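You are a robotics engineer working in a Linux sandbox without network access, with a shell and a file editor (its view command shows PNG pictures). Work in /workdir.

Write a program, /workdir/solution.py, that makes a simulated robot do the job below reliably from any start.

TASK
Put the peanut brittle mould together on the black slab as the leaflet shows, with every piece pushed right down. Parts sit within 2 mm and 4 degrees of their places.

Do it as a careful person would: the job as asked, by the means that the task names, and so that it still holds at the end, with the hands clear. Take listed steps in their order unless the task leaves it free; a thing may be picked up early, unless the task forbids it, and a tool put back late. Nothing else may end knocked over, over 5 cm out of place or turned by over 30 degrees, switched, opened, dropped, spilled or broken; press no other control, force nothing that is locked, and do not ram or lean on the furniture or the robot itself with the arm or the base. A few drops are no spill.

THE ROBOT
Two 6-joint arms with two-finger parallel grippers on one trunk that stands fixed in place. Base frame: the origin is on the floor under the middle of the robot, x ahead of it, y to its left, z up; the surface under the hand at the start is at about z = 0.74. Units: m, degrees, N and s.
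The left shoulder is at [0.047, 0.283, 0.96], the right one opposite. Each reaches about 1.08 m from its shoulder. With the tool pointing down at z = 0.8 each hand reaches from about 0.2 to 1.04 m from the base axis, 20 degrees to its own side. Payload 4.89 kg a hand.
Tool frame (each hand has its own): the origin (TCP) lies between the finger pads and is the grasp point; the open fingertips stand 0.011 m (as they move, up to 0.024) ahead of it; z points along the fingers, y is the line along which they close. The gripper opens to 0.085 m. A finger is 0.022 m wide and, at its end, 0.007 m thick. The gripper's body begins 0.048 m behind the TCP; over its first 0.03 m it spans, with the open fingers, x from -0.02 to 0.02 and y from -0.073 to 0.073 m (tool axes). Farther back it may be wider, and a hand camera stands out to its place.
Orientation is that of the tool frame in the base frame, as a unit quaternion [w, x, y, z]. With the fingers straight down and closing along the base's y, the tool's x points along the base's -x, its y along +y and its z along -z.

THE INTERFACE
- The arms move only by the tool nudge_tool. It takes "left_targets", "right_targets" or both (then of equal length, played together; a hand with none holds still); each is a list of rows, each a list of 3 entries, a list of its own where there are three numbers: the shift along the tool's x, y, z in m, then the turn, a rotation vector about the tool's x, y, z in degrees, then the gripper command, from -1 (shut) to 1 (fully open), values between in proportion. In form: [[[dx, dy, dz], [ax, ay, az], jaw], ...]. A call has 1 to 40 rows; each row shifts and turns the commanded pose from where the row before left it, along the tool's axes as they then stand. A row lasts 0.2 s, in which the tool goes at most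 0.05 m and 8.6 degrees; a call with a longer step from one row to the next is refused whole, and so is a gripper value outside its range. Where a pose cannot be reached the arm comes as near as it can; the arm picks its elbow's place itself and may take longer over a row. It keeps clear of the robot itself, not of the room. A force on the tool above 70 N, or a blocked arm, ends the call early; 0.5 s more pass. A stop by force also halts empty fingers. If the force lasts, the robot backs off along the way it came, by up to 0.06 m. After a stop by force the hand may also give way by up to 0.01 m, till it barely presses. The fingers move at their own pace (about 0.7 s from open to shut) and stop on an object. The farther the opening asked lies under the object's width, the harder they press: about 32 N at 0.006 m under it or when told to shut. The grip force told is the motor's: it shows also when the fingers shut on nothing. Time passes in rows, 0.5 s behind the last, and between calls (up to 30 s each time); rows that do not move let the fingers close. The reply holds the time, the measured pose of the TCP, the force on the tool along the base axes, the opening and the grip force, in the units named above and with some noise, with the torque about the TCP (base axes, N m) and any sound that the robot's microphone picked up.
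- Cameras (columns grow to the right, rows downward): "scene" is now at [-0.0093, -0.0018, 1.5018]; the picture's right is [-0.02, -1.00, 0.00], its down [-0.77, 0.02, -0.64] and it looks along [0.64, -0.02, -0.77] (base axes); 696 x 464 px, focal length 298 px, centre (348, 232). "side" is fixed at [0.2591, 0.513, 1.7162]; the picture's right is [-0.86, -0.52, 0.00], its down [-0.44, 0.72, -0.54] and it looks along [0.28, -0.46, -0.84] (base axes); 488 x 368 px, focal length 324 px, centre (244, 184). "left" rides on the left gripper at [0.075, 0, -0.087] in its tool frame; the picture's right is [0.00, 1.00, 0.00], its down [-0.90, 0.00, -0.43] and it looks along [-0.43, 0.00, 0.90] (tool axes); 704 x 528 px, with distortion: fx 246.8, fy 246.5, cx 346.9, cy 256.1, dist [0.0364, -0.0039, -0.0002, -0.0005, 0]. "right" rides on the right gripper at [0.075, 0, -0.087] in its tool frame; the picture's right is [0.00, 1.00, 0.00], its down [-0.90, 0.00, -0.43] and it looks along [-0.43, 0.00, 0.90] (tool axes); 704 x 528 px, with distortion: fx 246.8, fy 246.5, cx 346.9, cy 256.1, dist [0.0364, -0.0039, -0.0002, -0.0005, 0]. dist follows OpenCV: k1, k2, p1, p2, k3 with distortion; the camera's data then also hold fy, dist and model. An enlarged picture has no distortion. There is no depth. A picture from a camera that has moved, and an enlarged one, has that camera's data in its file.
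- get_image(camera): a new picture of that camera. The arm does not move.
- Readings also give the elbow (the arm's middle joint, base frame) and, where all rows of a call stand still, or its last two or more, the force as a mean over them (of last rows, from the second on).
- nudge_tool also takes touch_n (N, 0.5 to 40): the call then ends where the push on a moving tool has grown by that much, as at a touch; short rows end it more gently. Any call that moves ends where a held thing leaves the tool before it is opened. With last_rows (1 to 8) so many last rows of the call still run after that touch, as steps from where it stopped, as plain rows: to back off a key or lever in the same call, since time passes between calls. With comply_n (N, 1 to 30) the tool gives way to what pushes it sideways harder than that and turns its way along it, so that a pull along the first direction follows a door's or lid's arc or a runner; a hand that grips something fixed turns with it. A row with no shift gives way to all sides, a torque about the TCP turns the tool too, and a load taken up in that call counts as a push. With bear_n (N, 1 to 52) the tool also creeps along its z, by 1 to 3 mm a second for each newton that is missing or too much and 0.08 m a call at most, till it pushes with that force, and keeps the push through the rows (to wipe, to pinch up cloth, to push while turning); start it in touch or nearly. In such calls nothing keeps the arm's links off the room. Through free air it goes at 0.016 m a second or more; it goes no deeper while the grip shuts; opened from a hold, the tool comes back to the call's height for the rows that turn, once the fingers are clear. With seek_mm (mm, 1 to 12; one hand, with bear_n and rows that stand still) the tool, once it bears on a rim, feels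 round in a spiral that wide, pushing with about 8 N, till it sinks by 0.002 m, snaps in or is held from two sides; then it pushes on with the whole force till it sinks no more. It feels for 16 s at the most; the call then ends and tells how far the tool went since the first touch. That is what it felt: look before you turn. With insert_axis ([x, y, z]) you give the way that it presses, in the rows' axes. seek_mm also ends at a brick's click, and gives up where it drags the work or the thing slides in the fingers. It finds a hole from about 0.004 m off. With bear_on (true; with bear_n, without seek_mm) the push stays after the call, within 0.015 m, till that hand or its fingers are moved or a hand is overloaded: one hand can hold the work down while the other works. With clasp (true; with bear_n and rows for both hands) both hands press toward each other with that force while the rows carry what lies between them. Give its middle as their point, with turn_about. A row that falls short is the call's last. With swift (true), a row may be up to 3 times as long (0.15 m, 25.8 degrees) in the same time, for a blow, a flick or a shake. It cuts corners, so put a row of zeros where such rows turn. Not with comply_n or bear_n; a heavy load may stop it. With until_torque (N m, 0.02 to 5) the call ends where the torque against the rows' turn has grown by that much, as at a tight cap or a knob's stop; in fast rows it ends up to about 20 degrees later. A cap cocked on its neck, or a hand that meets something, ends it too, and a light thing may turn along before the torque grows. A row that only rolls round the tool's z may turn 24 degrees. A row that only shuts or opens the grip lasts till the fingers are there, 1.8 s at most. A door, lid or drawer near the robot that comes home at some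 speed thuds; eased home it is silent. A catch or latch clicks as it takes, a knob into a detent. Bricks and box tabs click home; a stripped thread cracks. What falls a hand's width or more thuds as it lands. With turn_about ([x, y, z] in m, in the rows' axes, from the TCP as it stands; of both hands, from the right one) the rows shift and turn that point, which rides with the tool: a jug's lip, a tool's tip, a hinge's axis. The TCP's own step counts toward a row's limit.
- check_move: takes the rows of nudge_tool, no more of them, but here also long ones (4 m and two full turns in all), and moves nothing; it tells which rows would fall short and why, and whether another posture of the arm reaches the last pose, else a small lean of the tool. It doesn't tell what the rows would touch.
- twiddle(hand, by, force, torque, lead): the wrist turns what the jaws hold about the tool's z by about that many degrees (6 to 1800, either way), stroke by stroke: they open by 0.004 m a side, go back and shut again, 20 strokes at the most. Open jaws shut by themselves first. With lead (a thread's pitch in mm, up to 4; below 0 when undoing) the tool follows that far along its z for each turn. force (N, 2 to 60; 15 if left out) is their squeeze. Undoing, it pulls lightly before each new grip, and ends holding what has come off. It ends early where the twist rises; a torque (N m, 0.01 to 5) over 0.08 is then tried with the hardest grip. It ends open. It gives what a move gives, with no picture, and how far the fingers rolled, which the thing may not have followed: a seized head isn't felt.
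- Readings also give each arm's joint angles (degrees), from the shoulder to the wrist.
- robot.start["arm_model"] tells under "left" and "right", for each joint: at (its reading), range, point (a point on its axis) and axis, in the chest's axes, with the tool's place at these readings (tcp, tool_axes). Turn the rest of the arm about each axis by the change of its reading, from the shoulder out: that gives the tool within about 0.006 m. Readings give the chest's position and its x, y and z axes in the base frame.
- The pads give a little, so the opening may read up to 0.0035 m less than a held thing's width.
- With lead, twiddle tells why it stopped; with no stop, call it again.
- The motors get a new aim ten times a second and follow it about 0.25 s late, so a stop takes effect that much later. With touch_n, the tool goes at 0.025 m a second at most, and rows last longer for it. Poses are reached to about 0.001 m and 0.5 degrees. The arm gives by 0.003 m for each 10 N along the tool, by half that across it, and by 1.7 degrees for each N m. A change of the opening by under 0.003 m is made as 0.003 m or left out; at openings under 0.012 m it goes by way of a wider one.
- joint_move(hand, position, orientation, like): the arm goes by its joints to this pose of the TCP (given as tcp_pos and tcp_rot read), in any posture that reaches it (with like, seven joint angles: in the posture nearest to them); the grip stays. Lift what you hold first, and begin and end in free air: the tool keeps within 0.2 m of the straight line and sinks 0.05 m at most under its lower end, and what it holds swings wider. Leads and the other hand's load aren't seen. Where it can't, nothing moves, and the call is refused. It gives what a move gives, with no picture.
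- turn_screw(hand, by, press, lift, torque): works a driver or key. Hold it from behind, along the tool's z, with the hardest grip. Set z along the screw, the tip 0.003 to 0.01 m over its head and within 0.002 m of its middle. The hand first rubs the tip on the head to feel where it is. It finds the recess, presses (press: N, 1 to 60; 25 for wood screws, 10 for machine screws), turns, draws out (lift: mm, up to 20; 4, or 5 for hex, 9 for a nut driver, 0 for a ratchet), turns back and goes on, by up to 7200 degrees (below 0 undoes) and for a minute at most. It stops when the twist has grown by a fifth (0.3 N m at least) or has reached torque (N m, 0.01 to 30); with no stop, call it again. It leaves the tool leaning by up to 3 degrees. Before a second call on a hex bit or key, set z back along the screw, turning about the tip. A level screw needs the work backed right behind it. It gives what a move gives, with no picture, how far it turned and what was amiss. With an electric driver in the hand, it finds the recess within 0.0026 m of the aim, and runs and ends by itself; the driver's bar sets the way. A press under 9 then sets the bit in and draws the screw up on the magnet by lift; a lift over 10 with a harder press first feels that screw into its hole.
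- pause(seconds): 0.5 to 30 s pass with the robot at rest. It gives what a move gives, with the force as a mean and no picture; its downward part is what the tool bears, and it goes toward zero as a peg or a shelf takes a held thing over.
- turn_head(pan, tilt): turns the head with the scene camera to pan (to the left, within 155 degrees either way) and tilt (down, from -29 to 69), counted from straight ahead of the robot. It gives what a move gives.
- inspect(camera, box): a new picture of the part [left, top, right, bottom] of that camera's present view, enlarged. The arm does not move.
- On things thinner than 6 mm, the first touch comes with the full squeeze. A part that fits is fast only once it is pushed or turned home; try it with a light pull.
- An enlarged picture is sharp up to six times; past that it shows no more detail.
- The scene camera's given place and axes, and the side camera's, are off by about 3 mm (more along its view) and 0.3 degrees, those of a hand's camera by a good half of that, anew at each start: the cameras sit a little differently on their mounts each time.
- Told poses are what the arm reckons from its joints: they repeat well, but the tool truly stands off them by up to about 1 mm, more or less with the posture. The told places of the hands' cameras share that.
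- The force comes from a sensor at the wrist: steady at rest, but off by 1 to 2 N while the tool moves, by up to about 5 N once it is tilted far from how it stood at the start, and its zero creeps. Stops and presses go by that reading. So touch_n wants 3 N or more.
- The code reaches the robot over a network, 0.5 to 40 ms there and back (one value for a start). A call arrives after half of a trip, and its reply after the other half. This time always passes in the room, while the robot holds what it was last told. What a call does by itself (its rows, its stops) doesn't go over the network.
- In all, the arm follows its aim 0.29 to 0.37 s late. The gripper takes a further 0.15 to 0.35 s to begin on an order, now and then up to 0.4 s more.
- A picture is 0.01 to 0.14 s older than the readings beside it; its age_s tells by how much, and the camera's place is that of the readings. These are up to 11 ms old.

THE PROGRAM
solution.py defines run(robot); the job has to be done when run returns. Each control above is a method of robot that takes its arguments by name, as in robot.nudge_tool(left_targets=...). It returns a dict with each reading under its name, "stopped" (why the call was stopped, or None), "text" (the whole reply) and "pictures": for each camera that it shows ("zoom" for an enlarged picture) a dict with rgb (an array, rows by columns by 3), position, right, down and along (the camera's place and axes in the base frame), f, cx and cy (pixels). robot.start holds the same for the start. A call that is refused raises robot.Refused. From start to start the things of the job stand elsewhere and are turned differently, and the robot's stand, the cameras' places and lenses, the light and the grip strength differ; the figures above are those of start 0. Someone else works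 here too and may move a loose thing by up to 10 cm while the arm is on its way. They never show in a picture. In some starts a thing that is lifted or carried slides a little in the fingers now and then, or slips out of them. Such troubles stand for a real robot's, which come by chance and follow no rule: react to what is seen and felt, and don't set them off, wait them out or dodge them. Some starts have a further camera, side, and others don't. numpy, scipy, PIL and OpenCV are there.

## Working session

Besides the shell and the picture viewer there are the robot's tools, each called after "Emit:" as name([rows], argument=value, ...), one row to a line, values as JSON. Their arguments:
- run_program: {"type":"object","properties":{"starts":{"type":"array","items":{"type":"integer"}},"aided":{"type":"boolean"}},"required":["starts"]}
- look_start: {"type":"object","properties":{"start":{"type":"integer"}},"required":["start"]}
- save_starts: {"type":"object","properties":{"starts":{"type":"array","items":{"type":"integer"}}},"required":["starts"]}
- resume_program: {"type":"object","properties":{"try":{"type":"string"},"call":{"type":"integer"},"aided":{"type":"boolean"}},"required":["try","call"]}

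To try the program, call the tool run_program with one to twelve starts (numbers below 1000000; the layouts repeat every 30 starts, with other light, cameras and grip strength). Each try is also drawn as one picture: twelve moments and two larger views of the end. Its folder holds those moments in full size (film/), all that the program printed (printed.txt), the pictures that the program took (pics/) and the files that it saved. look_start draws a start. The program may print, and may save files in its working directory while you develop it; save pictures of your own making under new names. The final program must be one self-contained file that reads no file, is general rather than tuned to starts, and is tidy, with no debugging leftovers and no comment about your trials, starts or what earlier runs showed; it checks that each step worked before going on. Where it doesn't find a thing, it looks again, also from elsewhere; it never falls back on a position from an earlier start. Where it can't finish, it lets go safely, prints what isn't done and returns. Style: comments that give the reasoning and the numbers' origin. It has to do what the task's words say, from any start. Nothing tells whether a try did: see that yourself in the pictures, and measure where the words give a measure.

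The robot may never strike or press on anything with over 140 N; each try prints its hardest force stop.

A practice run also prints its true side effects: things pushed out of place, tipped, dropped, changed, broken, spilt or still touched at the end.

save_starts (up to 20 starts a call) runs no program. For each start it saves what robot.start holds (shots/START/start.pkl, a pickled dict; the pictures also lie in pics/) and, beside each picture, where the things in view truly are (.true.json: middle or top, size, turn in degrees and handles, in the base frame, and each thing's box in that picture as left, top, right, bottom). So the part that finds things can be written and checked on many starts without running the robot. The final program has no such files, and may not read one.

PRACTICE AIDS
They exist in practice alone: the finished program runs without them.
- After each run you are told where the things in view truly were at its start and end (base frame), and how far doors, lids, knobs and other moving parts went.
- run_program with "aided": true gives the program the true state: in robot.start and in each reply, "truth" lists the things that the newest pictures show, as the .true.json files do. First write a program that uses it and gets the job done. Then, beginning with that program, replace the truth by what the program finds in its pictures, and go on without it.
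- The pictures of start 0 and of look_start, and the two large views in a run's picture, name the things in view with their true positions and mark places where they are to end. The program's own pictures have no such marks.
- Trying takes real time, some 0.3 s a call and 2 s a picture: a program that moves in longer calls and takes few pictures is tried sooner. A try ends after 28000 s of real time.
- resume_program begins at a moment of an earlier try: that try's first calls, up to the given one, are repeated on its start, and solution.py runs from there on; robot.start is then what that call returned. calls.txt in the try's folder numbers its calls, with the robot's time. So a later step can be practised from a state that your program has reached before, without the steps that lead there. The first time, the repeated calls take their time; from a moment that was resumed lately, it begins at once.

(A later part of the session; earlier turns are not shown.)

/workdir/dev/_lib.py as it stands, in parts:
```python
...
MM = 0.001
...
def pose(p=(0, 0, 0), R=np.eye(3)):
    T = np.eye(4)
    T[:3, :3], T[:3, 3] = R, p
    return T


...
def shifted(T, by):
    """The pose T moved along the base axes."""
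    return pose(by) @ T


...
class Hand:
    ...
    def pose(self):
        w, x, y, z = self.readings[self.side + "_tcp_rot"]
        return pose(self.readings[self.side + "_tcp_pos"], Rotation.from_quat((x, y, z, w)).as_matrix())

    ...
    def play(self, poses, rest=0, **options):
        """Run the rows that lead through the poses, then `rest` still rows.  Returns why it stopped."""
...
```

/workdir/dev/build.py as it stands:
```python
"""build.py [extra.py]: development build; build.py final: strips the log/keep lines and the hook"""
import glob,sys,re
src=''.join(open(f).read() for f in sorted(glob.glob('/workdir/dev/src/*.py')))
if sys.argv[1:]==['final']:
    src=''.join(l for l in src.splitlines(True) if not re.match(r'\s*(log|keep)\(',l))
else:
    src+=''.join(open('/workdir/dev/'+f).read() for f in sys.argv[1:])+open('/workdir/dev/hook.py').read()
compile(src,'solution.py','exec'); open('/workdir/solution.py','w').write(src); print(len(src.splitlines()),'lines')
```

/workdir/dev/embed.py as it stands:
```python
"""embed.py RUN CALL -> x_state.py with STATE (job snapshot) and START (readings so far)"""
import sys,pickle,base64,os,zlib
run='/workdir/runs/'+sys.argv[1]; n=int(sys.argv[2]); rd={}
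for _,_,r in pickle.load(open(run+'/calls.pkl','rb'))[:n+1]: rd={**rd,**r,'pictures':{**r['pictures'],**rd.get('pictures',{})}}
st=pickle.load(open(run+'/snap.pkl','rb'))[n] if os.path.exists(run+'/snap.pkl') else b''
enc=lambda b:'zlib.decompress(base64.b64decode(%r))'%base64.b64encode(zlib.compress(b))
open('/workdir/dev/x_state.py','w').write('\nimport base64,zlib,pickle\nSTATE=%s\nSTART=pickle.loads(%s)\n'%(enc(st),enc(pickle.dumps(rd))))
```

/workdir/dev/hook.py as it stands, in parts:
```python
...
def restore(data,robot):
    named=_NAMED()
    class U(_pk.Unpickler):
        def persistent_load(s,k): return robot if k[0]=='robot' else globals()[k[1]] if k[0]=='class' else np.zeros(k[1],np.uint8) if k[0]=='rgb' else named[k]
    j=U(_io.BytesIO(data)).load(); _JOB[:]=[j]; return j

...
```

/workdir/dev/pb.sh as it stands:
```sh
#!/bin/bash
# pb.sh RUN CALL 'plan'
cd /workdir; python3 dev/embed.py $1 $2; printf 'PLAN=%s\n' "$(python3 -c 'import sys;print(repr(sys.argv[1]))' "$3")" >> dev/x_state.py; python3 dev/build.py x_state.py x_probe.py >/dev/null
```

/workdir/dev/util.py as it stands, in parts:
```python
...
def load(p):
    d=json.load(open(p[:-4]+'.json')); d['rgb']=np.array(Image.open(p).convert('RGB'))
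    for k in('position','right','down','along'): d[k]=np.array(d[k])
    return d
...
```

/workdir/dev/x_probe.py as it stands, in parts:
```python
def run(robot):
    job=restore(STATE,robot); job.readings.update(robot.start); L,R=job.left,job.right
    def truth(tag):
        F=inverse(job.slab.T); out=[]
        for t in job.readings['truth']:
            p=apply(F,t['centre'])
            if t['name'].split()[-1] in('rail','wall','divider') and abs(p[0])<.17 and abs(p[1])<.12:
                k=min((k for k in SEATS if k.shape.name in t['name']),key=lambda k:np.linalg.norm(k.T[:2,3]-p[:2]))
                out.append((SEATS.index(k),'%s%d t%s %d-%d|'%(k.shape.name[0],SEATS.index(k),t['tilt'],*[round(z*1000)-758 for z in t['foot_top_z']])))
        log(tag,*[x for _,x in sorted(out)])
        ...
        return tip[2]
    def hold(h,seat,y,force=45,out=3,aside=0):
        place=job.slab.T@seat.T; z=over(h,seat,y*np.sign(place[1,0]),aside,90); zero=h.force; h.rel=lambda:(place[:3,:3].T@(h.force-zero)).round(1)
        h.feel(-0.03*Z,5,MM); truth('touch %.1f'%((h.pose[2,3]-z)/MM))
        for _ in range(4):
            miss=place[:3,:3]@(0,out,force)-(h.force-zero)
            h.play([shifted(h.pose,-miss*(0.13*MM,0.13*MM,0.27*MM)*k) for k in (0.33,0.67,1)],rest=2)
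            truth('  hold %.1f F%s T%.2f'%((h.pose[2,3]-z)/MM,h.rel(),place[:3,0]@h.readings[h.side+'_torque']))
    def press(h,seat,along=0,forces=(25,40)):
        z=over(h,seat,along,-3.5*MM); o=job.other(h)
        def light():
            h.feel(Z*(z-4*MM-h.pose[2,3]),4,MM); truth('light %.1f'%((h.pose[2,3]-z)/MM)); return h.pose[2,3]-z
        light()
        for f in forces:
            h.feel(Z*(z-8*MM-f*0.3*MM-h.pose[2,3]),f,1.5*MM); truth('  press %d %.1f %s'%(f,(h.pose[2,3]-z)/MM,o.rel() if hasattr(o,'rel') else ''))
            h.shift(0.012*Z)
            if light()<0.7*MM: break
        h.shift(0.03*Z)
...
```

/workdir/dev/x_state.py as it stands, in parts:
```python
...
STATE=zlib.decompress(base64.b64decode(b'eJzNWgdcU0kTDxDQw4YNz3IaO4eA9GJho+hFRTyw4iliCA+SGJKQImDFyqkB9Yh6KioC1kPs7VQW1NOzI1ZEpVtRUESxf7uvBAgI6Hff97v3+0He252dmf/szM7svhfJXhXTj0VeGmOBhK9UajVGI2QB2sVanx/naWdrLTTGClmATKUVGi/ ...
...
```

```bash
cd /workdir; cat dev/src/e_arm.py dev/src/e_grasp.py
```

```text
# ----------------------------------------------------------------------------------------- arms

class Chain:
    """An arm's kinematics, to know beforehand which poses and which ways round it can manage."""

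    def __init__(self, model, chest):
        used = [i for i, axis in enumerate(model["axis"]) if np.any(axis)]
        self.used = used
        self.at = np.array(model["at"])[used]
        self.low, self.high = np.array(model["range"])[used].T
        self.points = apply(chest, np.array(model["point"])[used])
        self.axes = unit(np.array(model["axis"])[used]) @ chest[:3, :3].T
        self.tool = chest @ pose(model["tcp"], turn(turn_of(np.array(model["tool_axes"]).T)))

    def forward(self, q):
        """Tool pose, and a point on and the direction of each joint's axis."""
        T, points, axes = np.eye(4), [], []
        for point, axis, angle in zip(self.points, self.axes, q - self.at):
            points.append(apply(T, point))
            axes.append(T[:3, :3] @ axis)
            R = turn(axis * angle)
            T = T @ pose(point - R @ point, R)
        return T @ self.tool, np.array(points), np.array(axes)

    def solve(self, goal, q, y_limit):
        """Joint angles for a pose close to that of q; None beyond reach, a joint's stop or y_limit."""
        for _ in range(12):
            T, points, axes = self.forward(q)
            error = np.r_[goal[:3, 3] - T[:3, 3], np.radians(turn_of(goal[:3, :3] @ T[:3, :3].T))]
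            if np.abs(error).max() < 1e-3:
                inside = np.all((q > self.low + 3) & (q < self.high - 3))
                return q if inside and points[2:, 1].max() < y_limit else None
            J = np.vstack([np.cross(axes, T[:3, 3] - points).T, axes.T])
            q = q + np.degrees(np.linalg.solve(J.T @ J + 1e-5 * np.eye(6), J.T @ error)).clip(-20, 20)
        return None


def between(A, B, spin, step, step_angle):
    """Poses from A to B on a straight line that starts and ends gently; the yaw changes by spin."""
    a, b = A[:3, :3], B[:3, :3]
    lean_a, lean_b = (turn_of(swing(-Z, R[:, 2])) for R in (a, b))
    rows = max(gap_between(A, B)[0] / step, np.hypot(spin, np.linalg.norm(lean_b - lean_a)) / step_angle)
    weights = np.ones(int(rows) + 1)
    if rows > 2:
        weights = np.r_[0.3, 0.7, weights[1:], 0.7, 0.3]
    return [pose(A[:3, 3] + t * (B[:3, 3] - A[:3, 3]),
                 turn(lean_a + t * (lean_b - lean_a)) @ turn(Z * (yaw_of(a) + t * spin)) @ DOWN)
            for t in np.cumsum(weights) / weights.sum()]


CAMERA_BOX = box((0.06, 0, -0.11), (0.035, 0.025, 0.025))
FULL_GAP = 0.085


class Hand:
    """One arm with its gripper and camera.  `readings` is shared between the two hands."""

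    def __init__(self, robot, side, readings):
        self.robot, self.side, self.readings = robot, side, readings
        self.outward = 1 if side == "left" else -1
        chest = pose(readings["chest position"], np.array(readings["chest axes"]).T)
        self.chain = Chain(readings["arm_model"][side], chest)
        self.opening = FULL_GAP       # as commanded
        self.y_limit = np.inf         # for the joints' middles, where a wall stands beside the arm
        self.lens = readings["pictures"][side]
        self.told_mount = inverse(self.pose) @ camera_pose(self.lens)
        self.correction = np.eye(4)   # from the camera's told pose to its true one
        self.cast = 1.0               # the camera's colour cast
        self.held, self.grip = None, None  # the piece in the fingers and its pose in the tool frame

    @property
    def pose(self):
        w, x, y, z = self.readings[self.side + "_tcp_rot"]
        return pose(self.readings[self.side + "_tcp_pos"], Rotation.from_quat((x, y, z, w)).as_matrix())

    @property
    def joints(self):
        return np.array(self.readings[self.side + "_joint angles"])[self.chain.used]

    @property
    def gap(self):
        return self.readings[self.side + "_finger_gap"]

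    @property
    def force(self):
        return np.array(self.readings[self.side + "_wrist_force"])

    @property
    def mount(self):
        return self.told_mount @ self.correction

    def boxes(self):
        """Gripper, camera and held piece in the tool frame."""
        load = placed(self.grip, self.held.shape.boxes) if self.held else []
        return gripper_boxes(max(self.gap, self.opening)) + [CAMERA_BOX] + load

    def plan(self, goals, step=0.04, start=None):
        """Row poses through the goals and the joint angles at the end; None if the arm can't do it."""
        A, q = start or (self.pose, self.joints)
        poses = []
        for B in goals:
            short = wrap(yaw_of(B[:3, :3]) - yaw_of(A[:3, :3]))
            for spin in (short, short - np.copysign(360, short)):  # the wrist has stops at 175
                leg, end = between(A, B, spin, step, 8.0), q
                for T in leg:
                    end = self.chain.solve(T, end, self.y_limit)
                    if end is None:
                        break
                else:
                    break
            else:
                return None
            poses += leg
            A, q = B, end
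        return poses, q

    def note(self, reply):
        """Take in a reply; a piece that has left the fingers is trouble."""
        self.readings.update(reply)
        if self.held:
            self.held.T = self.pose @ self.grip
            # A held 3 mm divider reads 2.9 mm.
            if self.gap < 0.4 * width_between_pads(self.held.shape, self.grip) or "left the tool" in (reply["stopped"] or ""):
                piece, self.held = self.held, None
                raise Trouble(f"a {piece.shape.name} slipped out of the fingers", piece.centre)
        return reply["stopped"]

    def play(self, poses, rest=0, **options):
        """Run the rows that lead through the poses, then `rest` still rows.  Returns why it stopped."""
        jaw = float(np.clip(2 * self.opening / FULL_GAP - 1, -1, 1))
        steps = [inverse(A) @ B for A, B in zip([self.pose] + poses, poses)] + [np.eye(4)] * rest
        rows = [[S[:3, 3].tolist(), turn_of(S[:3, :3]).tolist(), jaw] for S in steps]
        for first in range(0, len(rows), 40):
            stopped = self.note(self.robot.nudge_tool(**{self.side + "_targets": rows[first:first + 40]}, **options))
            if stopped:
                return stopped
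        return None

    def move(self, goal, step=0.02, rest=0, **options):
        way = self.plan([goal], step)
        if way is None:
            raise Trouble(f"the {self.side} arm cannot reach {goal[:3, 3].round(3)}")
        return self.play(way[0], rest, **options)

    def shift(self, by, **options):
        return self.move(shifted(self.pose, by), **options)

    def feel(self, by, force, step=2 * MM):
        """Go on until something pushes back; the arm's lag adds some 5 N for each mm of a row."""
        rows = int(np.linalg.norm(by) / step) + 1
        way = [shifted(self.pose, by * (k + 1) / rows) for k in range(rows)]
        stopped = self.play(way, touch_n=force)
        if not stopped and gap_between(way[-1], self.pose)[0] > 2 * MM:
            # It still presses.  Rows count from the commanded pose, so bring that back to the hand.
            self.play([self.pose @ inverse(way[-1]) @ self.pose])
        return stopped

    def set_opening(self, opening):
        self.opening = opening
        self.play([], rest=1)

    def aimed(self, eye, target):
        """The tool pose that puts the camera at `eye`, with the target well clear of the fingers."""
        R = pointing(0, target - eye) @ turn(Y * 9)
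        return pose(eye - R @ self.mount[:3, 3], R)

    def picture(self, points=None):
        """An enlarged picture that takes in the points, or the camera's whole view."""
        size = np.array(self.lens["rgb"].shape[1::-1])
        corners = np.array([(0, 0), size])
        if points is not None:
            local = apply(inverse(self.pose @ self.mount), points)
            corners = local[:, :2] / local[:, 2:].clip(0.01) * self.lens["f"] + (self.lens["cx"], self.lens["cy"])
        low = corners.min(0).clip(0, size - 100)
        high = corners.max(0).clip(low + 100, size)
        return self.robot.inspect(camera=self.side, box=[int(v) for v in (*low, *high)])["pictures"]["zoom"]

    def look(self, points=None, hidden_by=()):
        hidden_by = [*hidden_by, *placed(self.pose, gripper_boxes(self.gap))]
        return View(self.picture(points), self.correction, hidden_by, self.cast)

    def calibrate(self):
        """The camera sits some 2 mm off its told place; the open pads in its picture show how."""
        pads = Body(PADS, self.pose)
        view = View(self.picture(envelope(pads, 0.008).corners))
        self.correction, = fit([(pads, FIXED)], [view], reach=6 * MM, cameras=[(view, (2, 2, 3, 0.05, 0.05, 0.15))])
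        log('camera', self.side, (self.correction[:3, 3] / MM).round(1), np.round(support(pads, [view]), 2))
        if min(support(pads, [view])) < 0.45:
            raise Trouble(f"the {self.side} camera does not show the fingers")


# --------------------------------------------------------------------------------------- grasps
# A hold is the tool's pose in a piece's frame, a grip the piece's pose in the tool's frame.

DEEP = 19.5 * MM   # fingertips this far down the piece still stay 8 mm above the slab
APART = 45 * MM    # two grippers on one piece: their links are 39 mm wide
# How far from its middle a piece may be held on its way into the mould.  A short divider's
# fingers must pass between the long ones, which leave them 8 mm to either side.
OFF_MIDDLE = {RAIL: 62 * MM, WALL: 22 * MM, LONG: 47 * MM, SHORT: 5 * MM}


def width_between_pads(shape, grip):
    return 2 * shape.half[np.abs(grip[1, :3]).argmax()]


def hold_on(shape, face, along, camera_side, depth):
    """The hold that comes down on a face, with the fingertips `depth` beyond it."""
    x, z = camera_side * X, -face
    y = np.cross(z, x)
    back = np.abs(face) @ shape.half - depth + fingertip(2 * np.abs(y) @ shape.half)
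    return pose(along * X + back * face, np.column_stack([x, y, z]))


def face_held(grip):
    """The face of the piece that looks toward the hand."""
    axis = 1 + np.abs(grip[2, 1:3]).argmax()
    return -np.sign(grip[2, axis]) * np.eye(3)[axis]


def is_top(shape, face):
    return face[2] > 0.5 or (shape is RAIL and face[2] < -0.5)  # a rail is the same either way up


def ready_for_seat(shape, grip):
    return is_top(shape, face_held(grip)) and abs(inverse(grip)[0, 3]) < OFF_MIDDLE[shape]


def squared(grip):
    """The grip once the pads have shut: they centre the piece and turn its faces flat to theirs."""
    axis = np.abs(grip[1, :3]).argmax()
    pinch = grip[:3, 3] - grip[:3, 0] * grip[0, 3] / grip[0, 0]  # where its axis passes the pads
    R = swing(grip[:3, axis] * np.sign(grip[1, axis]), Y)
    return pose(pinch * (1, 0, 1), R) @ pose(-pinch) @ grip


def grasps(piece, hand):
    """(cost, hold, opening) for all the ways to take a piece from above, the cheapest first."""
    shape, R = piece.shape, piece.T[:3, :3]
    reach = int((shape.half[0] - 0.012) / MM)
    places = [s * MM for s in (0, 10, 20, 27, 35, 46, 56, 72, 90, 110) if s <= reach]
    options = []
    for face, along, camera_side in itertools.product((Y, -Y, Z, -Z), {*places, *(-s for s in places)}, (1, -1)):
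        if (R @ face)[2] < 0.6:
            continue
        yaw = abs(yaw_of(R @ hold_on(shape, face, 0, camera_side, 0)[:3, :3]))
        best = 27 * MM * camera_side * (shape is LONG)  # there the camera still sees its end
        cost = 3 * (1 - (R @ face)[2]) + (yaw / 180) ** 3 + abs(along - best) / 0.06
        if is_top(shape, face):
            cost += 8 * (abs(along) > OFF_MIDDLE[shape] - MM)  # two handovers to mend that
        elif abs(face[1]):
            cost += 4 + max(APART - abs(along), 0) / 0.02 + 8 * (APART - abs(along) > OFF_MIDDLE[shape] - MM)
            # With its top toward the other hand the wrist needn't go to its stop for the handover.
            cost += 0.9 * (shape is not RAIL and camera_side * face[1] * hand.outward < 0)
        else:
            cost += 8
        width = 2 * shape.half[2 if face[1] else 1]
        for depth in (DEEP, 15 * MM, 8 * MM, 5 * MM, 0.0):
            if (depth < 10 * MM and not face[1]) or (depth == 0 and shape.wooden):
                continue  # only flat steel is too thin for more: 0 stands for "down to the ground"
            hold = hold_on(shape, face, along, camera_side, depth)
            pivot = pose(along * X)
            for lean, slack in itertools.product((0, -5, 5, -10, 10, -15, 15), (16 * MM, 10 * MM, 6 * MM)):
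                if depth or not lean:
                    options.append((cost + (DEEP - depth) / 0.02 + (lean / 9) ** 2 + 0.006 / slack,
                                    pivot @ pose(R=turn(X * lean)) @ inverse(pivot) @ hold, width + slack))
    return sorted(options, key=lambda option: option[0])
```

```bash
cd /workdir; python3 - <<'E'
s=open('dev/x_probe.py').read()
s=s.replace("job=restore(STATE,robot);","REL={}; job=restore(STATE,robot);").replace("h.rel=lambda","REL[h.side]=lambda").replace("h.rel()","REL[h.side]()").replace("o.rel() if hasattr(o,'rel') else ''","REL[o.side]() if o.side in REL else ''")
open('dev/x_probe.py','w').write(s)
E
dev/pb.sh 031_start0 108 'job.travel(R,pose((*job.slab.centre[:2]+(0,-0.15),0.9),DOWN)); hold(L,SEATS[1],0.085); press(R,SEATS[3]); let_go(L)'; ls runs | tail -5
```

```text
030_start0
031_start0
031_start1
032_start0
033_start0
```

Emit:
resume_program(try="031_start0", call=108, aided=true)

```text
start 0: the program ran to its end; ended at 252 s after 14 calls; force stops 0; side effects: none; picture: runs/034_start0/film.png
truly, at the start (base frame, m): stone slab middle [0.603, 0.045, 0.759], turned -88.0 degrees; grooved rail middle [0.663, 0.458, 0.76], turned -18.0 degrees; grooved rail middle [0.651, 0.349, 0.764], turned 179.0 degrees; long divider middle [0.649, 0.301, 0.764], turned -1.0 degrees; long divider middle [0.648, 0.257, 0.764], turned -1.0 degrees; end wall middle [0.637, -0.372, 0.764], turned -8.0 degrees; end wall middle [0.588, -0.479, 0.759], turned 44.0 degrees; short divider middle [0.664, -0.177, 0.764], turned -8.0 degrees; short divider middle [0.659, -0.216, 0.764], turned -8.0 degrees; short divider middle [0.653, -0.255, 0.764], turned -8.0 degrees; short divider middle [0.648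, -0.293, 0.764], turned -8.0 degrees; short divider middle [0.642, -0.332, 0.764], turned -8.0 degrees; divider board middle [0.647, -0.296, 0.75], turned -98.0 degrees; rail board middle [0.65, 0.331, 0.75], turned -91.0 degrees; leaflet middle [0.918, 0.047, 0.873], turned -89.0 degrees
truly, at the end (base frame, m): stone slab middle [0.604, 0.045, 0.759], turned -88.0 degrees; grooved rail middle [0.531, 0.042, 0.773], turned 92.0 degrees; grooved rail middle [0.677, 0.048, 0.772], turned -88.0 degrees; long divider middle [0.649, 0.301, 0.764], turned -1.0 degrees; long divider middle [0.648, 0.257, 0.764], turned -1.0 degrees; end wall middle [0.6, 0.153, 0.773], turned 2.0 degrees; end wall middle [0.609, -0.063, 0.772], turned 3.0 degrees; short divider middle [0.664, -0.177, 0.764], turned -8.0 degrees; short divider middle [0.659, -0.216, 0.764], turned -8.0 degrees; short divider middle [0.653, -0.255, 0.764], turned -8.0 degrees; short divider middle [0.648, -0.293, 0.764], turned -8.0 degrees; short divider middle [0.642, -0.332, 0.764], turned -8.0 degrees; divider board middle [0.647, -0.296, 0.75], turned -98.0 degrees; rail board middle [0.65, 0.331, 0.75], turned -91.0 degrees; leaflet middle [0.918, 0.047, 0.873], turned -89.0 degrees
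```

```bash
cd /workdir; cat runs/034*/log.txt
```

```text
[0] job.travel(R,pose((*job.slab.centre[:2]+(0,-0.15),0.9),DOWN)); hold(L,SEATS[1],0.085); press(R,SEATS[3]); let_go(L)
[0] start r0 t0 0-28| r1 t4 0-29| e2 t0 0-29| e3 t0 0-28|
[3] touch 0.2 r0 t0 0-28| r1 t3 0-29| e2 t1 0-31| e3 t1 0-31|
[4]   hold -0.5 F[ -2.7 -10.5  28.3] T0.04 r0 t0 0-28| r1 t0 0-28| e2 t4 0-37| e3 t3 0-36|
[5]   hold -0.5 F[-3.4 -7.3 39.3] T0.03 r0 t0 0-28| r1 t0 0-28| e2 t4 0-37| e3 t4 0-36|
[6]   hold -0.5 F[-3.6 -5.2 41. ] T0.05 r0 t0 0-28| r1 t0 0-28| e2 t4 0-37| e3 t4 0-36|
[7]   hold -0.5 F[-0.6 -2.7 42.7] T0.02 r0 t0 0-28| r1 t0 0-28| e2 t4 0-37| e3 t4 0-36|
[9] light 3.6 r0 t0 0-28| r1 t1 0-28| e2 t3 0-34| e3 t2 0-33|
[10]   press 25 -0.1 [ 1.2 -0.3  0.2] r0 t0 0-28| r1 t4 0-29| e2 t0 0-29| e3 t0 0-28|
[12] light -0.1 r0 t0 0-28| r1 t4 0-29| e2 t0 0-29| e3 t0 0-28|
[14] END r0 t0 0-28| r1 t4 0-29| e2 t0 0-29| e3 t0 0-28|
[14] real 73 cpu 0 sim 251.6
```

```bash
cd /workdir; python3 - <<'E'
s=open('dev/x_probe.py').read()
a=s.index("        for _ in range(4):"); b=s.index("    def press(")
s=s[:a]+'''        h.play([],rest=4,bear_n=force,bear_on=True); truth('  bear %.1f F%s'%((h.pose[2,3]-z)/MM,REL[h.side]()))
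        for _ in range(fb):
            miss=place[:3,:3]@(0,out,force)-(h.force-zero)
            h.play([shifted(h.pose,-miss*(0.13*MM,0.13*MM,0))],rest=3,bear_n=force,bear_on=True)
            truth('  hold %.1f F%s T%.2f'%((h.pose[2,3]-z)/MM,REL[h.side](),place[:3,0]@h.readings[h.side+'_torque']))
'''+s[b:]
s=s.replace("out=3,aside=0):","out=3,aside=0,fb=2):")
open('dev/x_probe.py','w').write(s)
E
dev/pb.sh 031_start0 108 'job.travel(R,pose((*job.slab.centre[:2]+(0,-0.15),0.9),DOWN)); hold(L,SEATS[1],0.085); press(R,SEATS[3]); let_go(L)'
```

```text
(no output)
```

Emit:
resume_program(try="031_start0", call=108, aided=true)

```text
start 0: the program ran to its end; ended at 251 s after 13 calls; force stops 0; side effects: none; picture: runs/035_start0/film.png
truly, at the start (base frame, m): stone slab middle [0.603, 0.045, 0.759], turned -88.0 degrees; grooved rail middle [0.663, 0.458, 0.76], turned -18.0 degrees; grooved rail middle [0.651, 0.349, 0.764], turned 179.0 degrees; long divider middle [0.649, 0.301, 0.764], turned -1.0 degrees; long divider middle [0.648, 0.257, 0.764], turned -1.0 degrees; end wall middle [0.637, -0.372, 0.764], turned -8.0 degrees; end wall middle [0.588, -0.479, 0.759], turned 44.0 degrees; short divider middle [0.664, -0.177, 0.764], turned -8.0 degrees; short divider middle [0.659, -0.216, 0.764], turned -8.0 degrees; short divider middle [0.653, -0.255, 0.764], turned -8.0 degrees; short divider middle [0.648, -0.293, 0.764], turned -8.0 degrees; short divider middle [0.642, -0.332, 0.764], turned -8.0 degrees; divider board middle [0.647, -0.296, 0.75], turned -98.0 degrees; rail board middle [0.65, 0.331, 0.75], turned -91.0 degrees; leaflet middle [0.918, 0.047, 0.873], turned -89.0 degrees
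truly, at the end (base frame, m): stone slab middle [0.604, 0.045, 0.759], turned -88.0 degrees; grooved rail middle [0.53, 0.042, 0.772], turned 92.0 degrees; grooved rail middle [0.677, 0.048, 0.772], turned -88.0 degrees; long divider middle [0.649, 0.301, 0.764], turned -1.0 degrees; long divider middle [0.648, 0.257, 0.764], turned -1.0 degrees; end wall middle [0.599, 0.153, 0.777], turned 2.0 degrees; end wall middle [0.608, -0.063, 0.772], turned 3.0 degrees; short divider middle [0.664, -0.177, 0.764], turned -8.0 degrees; short divider middle [0.659, -0.216, 0.764], turned -8.0 degrees; short divider middle [0.653, -0.255, 0.764], turned -8.0 degrees; short divider middle [0.648, -0.293, 0.764], turned -8.0 degrees; short divider middle [0.642, -0.332, 0.764], turned -8.0 degrees; divider board middle [0.647, -0.296, 0.75], turned -98.0 degrees; rail board middle [0.65, 0.331, 0.75], turned -91.0 degrees; leaflet middle [0.918, 0.047, 0.873], turned -89.0 degrees
```

```bash
cd /workdir; cat runs/035*/log.txt
```

```text
[0] job.travel(R,pose((*job.slab.centre[:2]+(0,-0.15),0.9),DOWN)); hold(L,SEATS[1],0.085); press(R,SEATS[3]); let_go(L)
[0] start r0 t0 0-28| r1 t4 0-29| e2 t0 0-29| e3 t0 0-28|
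[3] touch 0.6 r0 t0 0-28| r1 t4 0-29| e2 t0 0-29| e3 t0 0-29|
[4]   bear -0.5 F[ -4.5 -15.3  43.1] r0 t0 0-28| r1 t0 0-28| e2 t4 0-37| e3 t3 0-36|
[5]   hold -0.5 F[-1.1 -8.  43.7] T-0.06 r0 t0 0-28| r1 t0 0-28| e2 t4 0-37| e3 t4 0-36|
[6]   hold -0.5 F[-0.8 -5.3 45.5] T-0.05 r0 t0 0-28| r1 t0 0-28| e2 t4 0-37| e3 t4 0-36|
[8] light 4.7 r0 t0 0-28| r1 t0 0-28| e2 t4 0-37| e3 t3 0-36|
[9]   press 25 -0.2 [-1.1 -5.3 45.4] r0 t0 0-28| r1 t0 0-28| e2 t4 0-37| e3 t0 0-28|
[11] light -0.3 r0 t0 0-28| r1 t0 0-28| e2 t4 0-37| e3 t0 0-28|
[13] END r0 t0 0-28| r1 t0 0-28| e2 t4 0-37| e3 t0 0-28|
[13] real 80 cpu 0 sim 251.2
```

```bash
cd /workdir; nproc; grep -h -A400 "choose.*short" runs/031_start0/log.txt | grep -E "choose|in hand|down to|hemmed|pushed|pressed|TROUB" | cut -c1-150 | head -70; python3 - <<'E'
import json,glob
for n in range(20):
    f=glob.glob(f'/workdir/shots/{n}/pics/*scene*.true.json')[0]
    T=json.load(open(f)); T=T if isinstance(T,list) else T.get('things',T)
    print(n,[(t['centre'][:2],t.get('turn',t.get('yaw'))) for t in T if t['name']=='stone slab'],end='; ')
E
```

```text
2
[201] choose right short divider [ 664.3 -177.7  762.9] yaw   -8.15 pitch  0.48 roll   0.35 cost 22.7 hold [ 0.  0. 19.] [ 0.  0. -1.] 0.019
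[212]       in hand [0.07 0.38 0.3 ] [0.   0.04 0.14] [0.66 0.7 ]
[216]    down to 25.3 [0.5 0.4 0.8] [0.06 0.19] [-0.19 -0.22 -0.05]
[220]    down to 25.4 [ 2.4 -0.5  0.5] [0.24 0.9 ] [-0.19 -0.34  0.29]
[223]    down to 26.7 [0.  3.2 0.9] [ 0.32 -1.3 ] [-0.64 -0.81  0.52]
[226]    down to 25.1 [0.9 0.  1.4] [0.96 0.22] [-0.3  -0.23 -0.05]
[229]    down to 26.2 [0.7 0.3 0.1] [4.86 0.37] [-0.31  0.   -0.16]
[233]    down to 25.5 [-3.6 -0.3  0.9] [-1.14  0.25] [-0.18 -0.57  0.41]
[237]    down to 25.4 [-2.4 -0.2  1.2] [-5.65  0.48] [-0.17 -1.03  0.52]
[240]    down to 23.6 [-0.6 -0.8  4.9] [0.25 0.6 ] [-0.17 -1.14  0.3 ]
[241]    pushed to -1.7 [-2.3 -1.5 11.5] [0.4  0.84]
[245]    pressed: proud 0.07 [-0.4 -0.1  3.1]
[248] choose right short divider [ 658.6 -216.   763.3] yaw   -8.01 pitch  0.22 roll   1.46 cost 23.0 hold [ 0.  0. 19.] [ 0.  0. -1.] 0.019
[258]       in hand [-0.39  0.11  0.27] [0.   0.02 0.15] [0.68 0.72]
[262]    down to 24.0 [-0.3  0.2  3. ] [0.69 0.48] [ 0.01  0.22 -0.19]
[263]    pushed to 0.2 [-2.   0.5  9.6] [0.53 0.77]
[267]    pressed: proud 0.25 [-0.5  0.6  2.3]
[270] choose right short divider [ 653.3 -255.   763.6] yaw   -7.97 pitch  0.28 roll  -0.09 cost 23.4 hold [ 0.  0. 19.] [ 0.  0. -1.] 0.019
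[280]       in hand [-0.1  -0.05  0.35] [0.   0.01 0.17] [0.67 0.76]
[284]    down to 24.6 [ 0.5  0.5 -1.6] [0.7  0.46] [ 0.07 -0.5  -0.3 ]
[285]    pushed to 1.3 [-2.3 -1.3  9.3] [0.48 0.57]
[289]    pressed: proud -0.18 [-1.1 -0.3  3.3]
[292] choose right short divider [ 647.9 -293.4  764. ] yaw   -8.03 pitch  0.25 roll   0.96 cost 23.8 hold [ 0.  0. 19.] [ 0.  0. -1.] 0.019
[302]       in hand [-0.52  0.09  0.43] [0.   0.01 0.17] [0.67 0.71]
[306]    down to 26.3 [-0.7  0.  -1.5] [0.59 0.47] [-0.03 -0.23  0.38]
[309]    down to 26.8 [ 0.1 -1.1  0.5] [-0.04  1.14] [ 0.09 -0.58  0.04]
[312]    down to 27.0 [0.2 3.5 0.7] [ 0.23 -0.65] [-0.26 -0.58  0.27]
[316]    down to 24.9 [1.1 0.2 2.3] [ 0.92 -0.12] [ 0.08 -0.35  0.15]
[317]    pushed to 0.8 [-2.6 -1.8 11.3] [1.05 0.3 ]
[321]    pressed: proud 0.49 [-0.2  0.4  2.1]
[324] choose right short divider [ 642.3 -332.2  764.3] yaw   -7.99 pitch  0.02 roll  -0.02 cost 24.2 hold [ 0.  0. 19.] [ 0.  0. -1.] 0.019
[334]       in hand [-0.21  0.15  0.22] [ 0.   -0.01  0.15] [0.63 0.72]
[337]    down to 25.8 [-0.2  0.2  0.5] [0.04 0.3 ] [-0.19 -0.24 -0.12]
[341]    down to 24.0 [-0.4  0.1  0.2] [0.13 0.61] [ 0.03  0.11 -0.  ]
[342]    pushed to 0.7 [-2.1 -1.3  9.3] [0.08 0.29]
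[346]    pressed: proud 0.15 [0.  0.  1.8]
0 [([0.603, 0.045], -88.0)]; 1 [([0.562, 0.095], -94.0)]; 2 [([0.609, 0.121], -91.0)]; 3 [([0.744, 0.13], -85.0)]; 4 [([0.596, -0.035], -91.0)]; 5 [([0.639, -0.012], -95.0)]; 6 [([0.603, 0.078], -86.0)]; 7 [([0.639, 0.133], -87.0)]; 8 [([0.597, 0.091], -90.0)]; 9 [([0.602, 0.082], -96.0)]; 10 [([0.597, 0.093], -87.0)]; 11 [([0.653, 0.099], -90.0)]; 12 [([0.639, 0.132], -85.0)]; 13 [([0.579, 0.024], -95.0)]; 14 [([0.645, 0.082], -98.0)]; 15 [([0.573, -0.019], -92.0)]; 16 [([0.65, 0.134], -88.0)]; 17 [([0.551, 0.137], -93.0)]; 18 [([0.625, 0.125], -83.0)]; 19 [([0.647, 0.041], -97.0)]; 
```

```bash
cd /workdir; cat dev/src/c_vision.py
```

```text
# --------------------------------------------------------------------------------------- vision

def camera_pose(picture):
    left, _, right = np.linalg.svd(np.column_stack([picture[k] for k in ("right", "down", "along")]))
    return pose(picture["position"], left @ right)


class View:
    """A picture without distortion, with its camera's pose and its edge pixels."""

    def __init__(self, picture, correction=np.eye(4), hidden_by=(), cast=1.0):
        self.T = camera_pose(picture) @ correction
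        self.f, self.middle = picture["f"], np.array([picture["cx"], picture["cy"]]) - 0.5
        rgb = (np.asarray(picture["rgb"]) / cast).astype(np.float32)
        self.size = np.array(rgb.shape[1::-1])
        self.rgb = cv2.GaussianBlur(rgb, (0, 0), 1.0)
        self.free = np.zeros(rgb.shape[:2], np.uint8)
        self.free[3:-3, 3:-3] = 1
        for T, half in hidden_by:
            uv, depth = self.project(apply(T, CORNERS * (half + MM)))
            if (depth > 0.01).sum() > 2:
                cv2.fillConvexPoly(self.free, cv2.convexHull(uv[depth > 0.01].round().astype(np.int32)), 0)
        self.find_edge_pixels()

    @property
    def eye(self):
        return self.T[:3, 3]

    def project(self, points):
        local = (points - self.eye) @ self.T[:3, :3]
        return self.middle + self.f * local[..., :2] / np.maximum(local[..., 2:], 1e-3), local[..., 2]

    def rays(self, uv):
        return unit(np.concatenate([(uv - self.middle) / self.f, np.ones_like(uv[..., :1])], -1)) @ self.T[:3, :3].T

    def at(self, image, uv):
        column, row = np.moveaxis(np.clip(np.rint(uv), 0, self.size - 1).astype(np.intp), -1, 0)
        return image[row, column]

    def find_edge_pixels(self):
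        # Logarithms make an edge's strength independent of the light; hue counts more than
        # brightness since wood on wood differs mostly in hue and shadows mostly in brightness.
        r, g, b = cv2.split(np.log(self.rgb + 20))
        self.tint = cv2.GaussianBlur(np.dstack([r - g, g - b]), (0, 0), 0.7)
        channels = (r + g + b) / 3, 1.2 * self.tint[..., 0], 0.7 * self.tint[..., 1]
        gx, gy = (np.array([cv2.Scharr(c, -1, i, 1 - i) / 32 for c in channels]) for i in (1, 0))
        xx, xy, yy = (gx * gx).sum(0), (gx * gy).sum(0), (gy * gy).sum(0)
        angle = np.arctan2(2 * xy, xx - yy) / 2
        slope = np.sqrt((xx + yy + np.hypot(xx - yy, 2 * xy)) / 2)
        nx, ny = np.cos(angle), np.sin(angle)
        v, u = np.indices(slope.shape, np.float32)
        ahead, behind = (cv2.remap(slope, u + s * nx, v + s * ny, cv2.INTER_LINEAR) for s in (1, -1))
        floor = max(2.5 * np.median(slope), 0.008)  # most pixels hold nothing but grain
        ridge = (slope > floor) & (slope >= ahead) & (slope > behind) & (self.free > 0)
        ridge[0, 0] = True
        offset = (ahead - behind)[ridge] / (2 * (2 * slope - ahead - behind)[ridge] + 1e-9)
        self.edge_normal = np.column_stack([nx[ridge], ny[ridge]])
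        self.edge_at = np.column_stack([u[ridge], v[ridge]]) + self.edge_normal * offset[:, None]
        self.edge_strength = slope[ridge] ** 2 / (slope[ridge] ** 2 + 0.032 ** 2)  # wood grain: 0.015
        _, labels = cv2.distanceTransformWithLabels((~ridge).astype(np.uint8), cv2.DIST_L2, 5,
                                                    labelType=cv2.DIST_LABEL_PIXEL)
        self.nearest_edge = labels - 1

    def locate(self, points, directions):
        """Pixel, picture normal and pixels per metre of edge points."""
        uv, depth = self.project(points)
        run = self.project(points + directions * MM)[0] - uv
        return uv, unit(run[..., ::-1] * (1, -1) + 1e-9), self.f / np.maximum(depth, 1e-3)

    def edge_near(self, uv, normal):
        """The nearest edge pixel: its offset along the normal, and how well it suits that edge."""
        index = self.at(self.nearest_edge, uv)
        to = self.edge_at[index] - uv
        offset = (to * normal).sum(-1)
        aside = (to * to).sum(-1) - offset ** 2
        agreement = (self.edge_normal[index] * normal).sum(-1) ** 2
        return offset, self.edge_strength[index] * agreement ** 6 * (aside < 2.5)

    def response(self, uv, normal, slack):
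        """From 0 to 1: whether the picture has an edge here, within `slack` pixels."""
        offset, suits = self.edge_near(uv, normal)
        return suits * np.exp(-0.5 * (offset / slack) ** 2)

    def overhead(self, z, centre, half, cell):
        """The level plane at z seen from above: colours, where they are valid, and the places."""
        axes = [np.arange(c - h, c + h, cell) for c, h in zip(centre, half)]
        places = np.stack(np.broadcast_arrays(axes[0][None], axes[1][:, None], z), -1)
        uv = self.project(places)[0].astype(np.float32)
        return cv2.remap(self.rgb, uv, None, cv2.INTER_LINEAR), self.at(self.free, uv) > 0, places


def hidden(points, eye, bodies):
    """Which points have a body between them and the eye."""
    result = np.zeros(len(points), bool)
    for body in (body for body in bodies if body.shape.boxes):
        start, ends = apply(inverse(body.T), eye), apply(inverse(body.T), points)
        centres, halves = (np.array(v) for v in zip(*[(T[:3, 3], half) for T, half in body.shape.boxes]))
        low, high = centres - halves, centres + halves
        # Shrunk a little, so that a body doesn't hide the edges that it merely touches.
        inset = 0.2 * MM + body.shape.rounding
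        low[:, 1:] += inset
        high[:, 1:] -= inset
        low[:, 0] += inset
        high[:, 0] -= inset

        def crosses(low, high, ends):
            a, b = ((side[:, None] - start) / (ends - start + 1e-12) for side in (low, high))
            enter, leave = np.minimum(a, b).max(-1), np.maximum(a, b).min(-1)
            return ((enter < leave) & (enter < 1) & (leave > 0)).any(0)

        near = np.flatnonzero(crosses(low.min(0)[None], high.max(0)[None], ends))
        result[near] |= crosses(low, high, ends[near])
    return result


def visible_edges(body, view, others=(), anywhere=False):
    """The body's edge points that the view should show, in its own frame, and their directions."""
    point, direction, a, b = np.moveaxis(body.shape.edges, 1, 0)
    sight = unit(apply(inverse(body.T), view.eye) - point)
    facing_a, facing_b = (sight * a).sum(1) > 0, (sight * b).sum(1) > 0
    keep = (facing_a | facing_b) & (np.abs((sight * direction).sum(1)) < 0.9)
    if body.shape.rounding:  # a rounded edge is sharp only in outline, where the ray grazes it
        keep &= facing_a != facing_b
        out = unit(np.cross(sight, direction))
        out *= np.sign((out * (a + b)).sum(1))[:, None]
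        point = point + body.shape.rounding * (out - a - b)
    world = apply(body.T, point)
    keep &= anywhere | (view.at(view.free, view.project(world)[0]) > 0)
    keep[keep] = ~hidden(world[keep], view.eye, [body, *(o for o in others if o is not body)])
    return point[keep], direction[keep]


# How far things may be off in a fit: mm along, then degrees about, their own axes.
FIXED = (0.001,) * 6
ON_TABLE = (10, 10, 0.01, 0.001, 0.001, 3)
GUESSED = (3, 2, 2, 6, 1.5, 1.5)
SURVEYED = (3, 2, 2, 0.5, 1, 1.5)
SEATED = (0.7, 0.7, 0.01, 0.01, 0.01, 0.3)  # heights are felt far better than they are seen
UNMOVED = (0.1, 0.1, 0.05, 0.1, 0.02, 0.05)
ARM_ERROR = (1, 1, 1, 0.12, 0.12, 0.12)


def fit(bodies, views, others=(), reach=3 * MM, cameras=()):
    """Move bodies (and cameras) till their edges lie on the pictures' edges.

    bodies are (body, sigma) pairs and cameras (view, sigma) pairs, with sigmas as above.
    Each model point is drawn to all edge pixels within reach, ever more to the nearest.
    Returns the correction found for each camera.
    """
    movers, sigmas = zip(*bodies, *cameras)
    sigma = np.concatenate([np.r_[np.array(s[:3]) * MM, np.radians(s[3:])] for s in sigmas])
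    first = [thing.T for thing in movers]
    state = np.zeros(len(sigma))
    scene = [*others, *(body for body, _ in bodies if body not in others)]
    widths = np.geomspace(reach / 2, 0.1 * MM, 7)
    for stage, width in enumerate(widths):
        if stage % 3 == 0:
            seen = [(i, view, *visible_edges(body, view, scene))
                    for i, (body, _) in enumerate(bodies) for view in views]
        terms = []
        for i, view, point, direction in seen:
            if not len(point):
                continue
            T = bodies[i][0].T
            world = apply(T, point)
            uv, normal, scale = view.locate(world, direction @ T[:3, :3].T)
            blur = np.hypot(width * scale, 0.6)
            steps = 1.5 * np.arange(-int(blur.max() * 1.7) - 1, int(blur.max() * 1.7) + 2)
            offset, suits = view.edge_near(uv[:, None] + steps[:, None] * normal[:, None], normal[:, None])
            # How the pixel moves along the normal as the point moves: `pull`, in the base frame.
            pull = np.column_stack([normal, -((uv - view.middle) * normal).sum(1) / view.f])
            pull = scale[:, None] * pull @ view.T[:3, :3].T
            J = np.zeros((len(point), len(sigma)))
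            blocks = [(i, T, 1)] + [(k, view.T, -1) for k, thing in enumerate(movers) if thing is view]
            for k, frame, sign in blocks:
                J[:, 6 * k:6 * k + 3] = sign * pull @ frame[:3, :3]
                J[:, 6 * k + 3:6 * k + 6] = sign * np.cross(world - frame[:3, 3], pull) @ frame[:3, :3]
            terms.append((J, offset + steps, suits * (np.abs(offset) <= 0.75), blur, 0.4 * MM * scale + 0.4))
        step = np.zeros(len(sigma))
        for _ in range(5):
            H, g = np.diag(sigma ** -2.0), -state / sigma ** 2
            for J, offset, suits, blur, noise in terms:
                share = suits * np.exp(-0.5 * ((offset - (J @ step)[:, None]) / blur[:, None]) ** 2)
                share /= (share.sum(1, keepdims=True) + 0.15) * noise[:, None] ** 2
                H += J.T @ (J * share.sum(1)[:, None])
                g += J.T @ (share * offset).sum(1)
            step = np.linalg.solve(H, g)
        state += step
        changes = [pose(s[:3], turn(np.degrees(s[3:]))) for s in state.reshape(-1, 6)]
        for thing, T, change in zip(movers, first, changes):
            thing.T = T @ change
    return changes[len(bodies):]


def edge_responses(body, views, others=()):
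    """How well each visible edge point is met, and whether its edge runs across the body."""
    responses, across = [np.zeros(0)], [np.zeros(0, bool)]
    for view in views:
        point, direction = visible_edges(body, view, others)
        uv, normal, scale = view.locate(apply(body.T, point), direction @ body.T[:3, :3].T)
        responses.append(view.response(uv, normal, np.hypot(0.35 * MM * scale, 0.7)))
        across.append(np.abs(direction[:, 0]) < 0.9)
    return np.concatenate(responses), np.concatenate(across)


def support(body, views, others=()):
    """The mean edge response along the body and across it."""
    response, across = edge_responses(body, views, others)
    return tuple(response[part].sum() / (part.sum() + 3) for part in (~across, across))


def blackness(rgb, valid):
    """Much darker than the table, which fills most of the picture, and not brown."""
    r, g, _ = np.moveaxis(np.log((rgb + 5) / np.median(rgb[valid] + 5, axis=0)), -1, 0)
    return np.clip((-g - 0.25) / 0.25, 0, 1) * np.clip((0.3 - (r - g)) / 0.1, 0, 1)


def yellowness(rgb, valid):
    """Pale wood has far less blue than green, unlike table, slab and paper."""
    tint = np.log((rgb[..., 1] + 5) / (rgb[..., 2] + 5))
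    return np.clip((tint - np.median(tint[valid]) - 0.08) / 0.15, 0, 1)


def find_plate(view, shape, likeness, centre, half):
    """Find the slab or a board as the rectangle that is alike inside and unlike around it."""
    cell = 4 * MM
    rgb, valid, places = view.overhead(TABLE_Z + 2 * shape.half[2], centre, half, cell)
    image = np.where(valid, likeness(rgb, valid), 0.3).astype(np.float32)
    grid = np.moveaxis(np.mgrid[-52:53, -52:53][::-1] * cell, 0, -1)
    best = (0, None)
    for yaw in range(-180, 0, 3):
        outside = (np.abs(grid @ turn(Z * yaw)[:2, :2]) - shape.half[:2]).max(-1)
        inner, rim, ring = outside < 0, (outside < 0) & (outside > -0.02), (outside > 0) & (outside < 0.02)
        kernel = (inner / inner.sum() + rim / rim.sum()) / 2 - ring / ring.sum()
        score = cv2.filter2D(image, -1, kernel.astype(np.float32), borderType=cv2.BORDER_CONSTANT)
        if score.max() > best[0]:
            spot = places[np.unravel_index(score.argmax(), score.shape)]
            best = (score.max(), Body(shape, pose(spot - shape.half[2] * Z, turn(Z * yaw))))
    return best[1] if best[0] > 0.4 else None


def free_table(view, start, axis, length, half_width):
    """The x or y at which the green table top ends, going from `start` along that base axis."""
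    cell, window = 2 * MM, 40
    way = np.eye(2)[axis]
    rgb, valid, places = view.overhead(TABLE_Z, start[:2] + way * length / 2,
                                       way * length / 2 + way[::-1] * half_width, cell)
    green, valid, places = (np.moveaxis(a, 1 - axis, 0) for a in (np.log(rgb + 5) @ (-0.7, 1, -0.3), valid, places))
    rows = np.flatnonzero(valid.sum(1) > 10)
    profile = np.array([np.median(green[row, valid[row]]) for row in rows])
    # The long windows pass over a piece that lies across the way, the short ones place the step.
    drops = [np.median(profile[max(i - window, 0):i]) - np.median(profile[i:i + window])
             + profile[i - 5:i].mean() - profile[i:i + 5].mean() for i in range(8, len(rows) - 15)]
    return places[rows[8 + np.argmax(drops)], 0, axis] if drops and max(drops) > 0.05 else None
```

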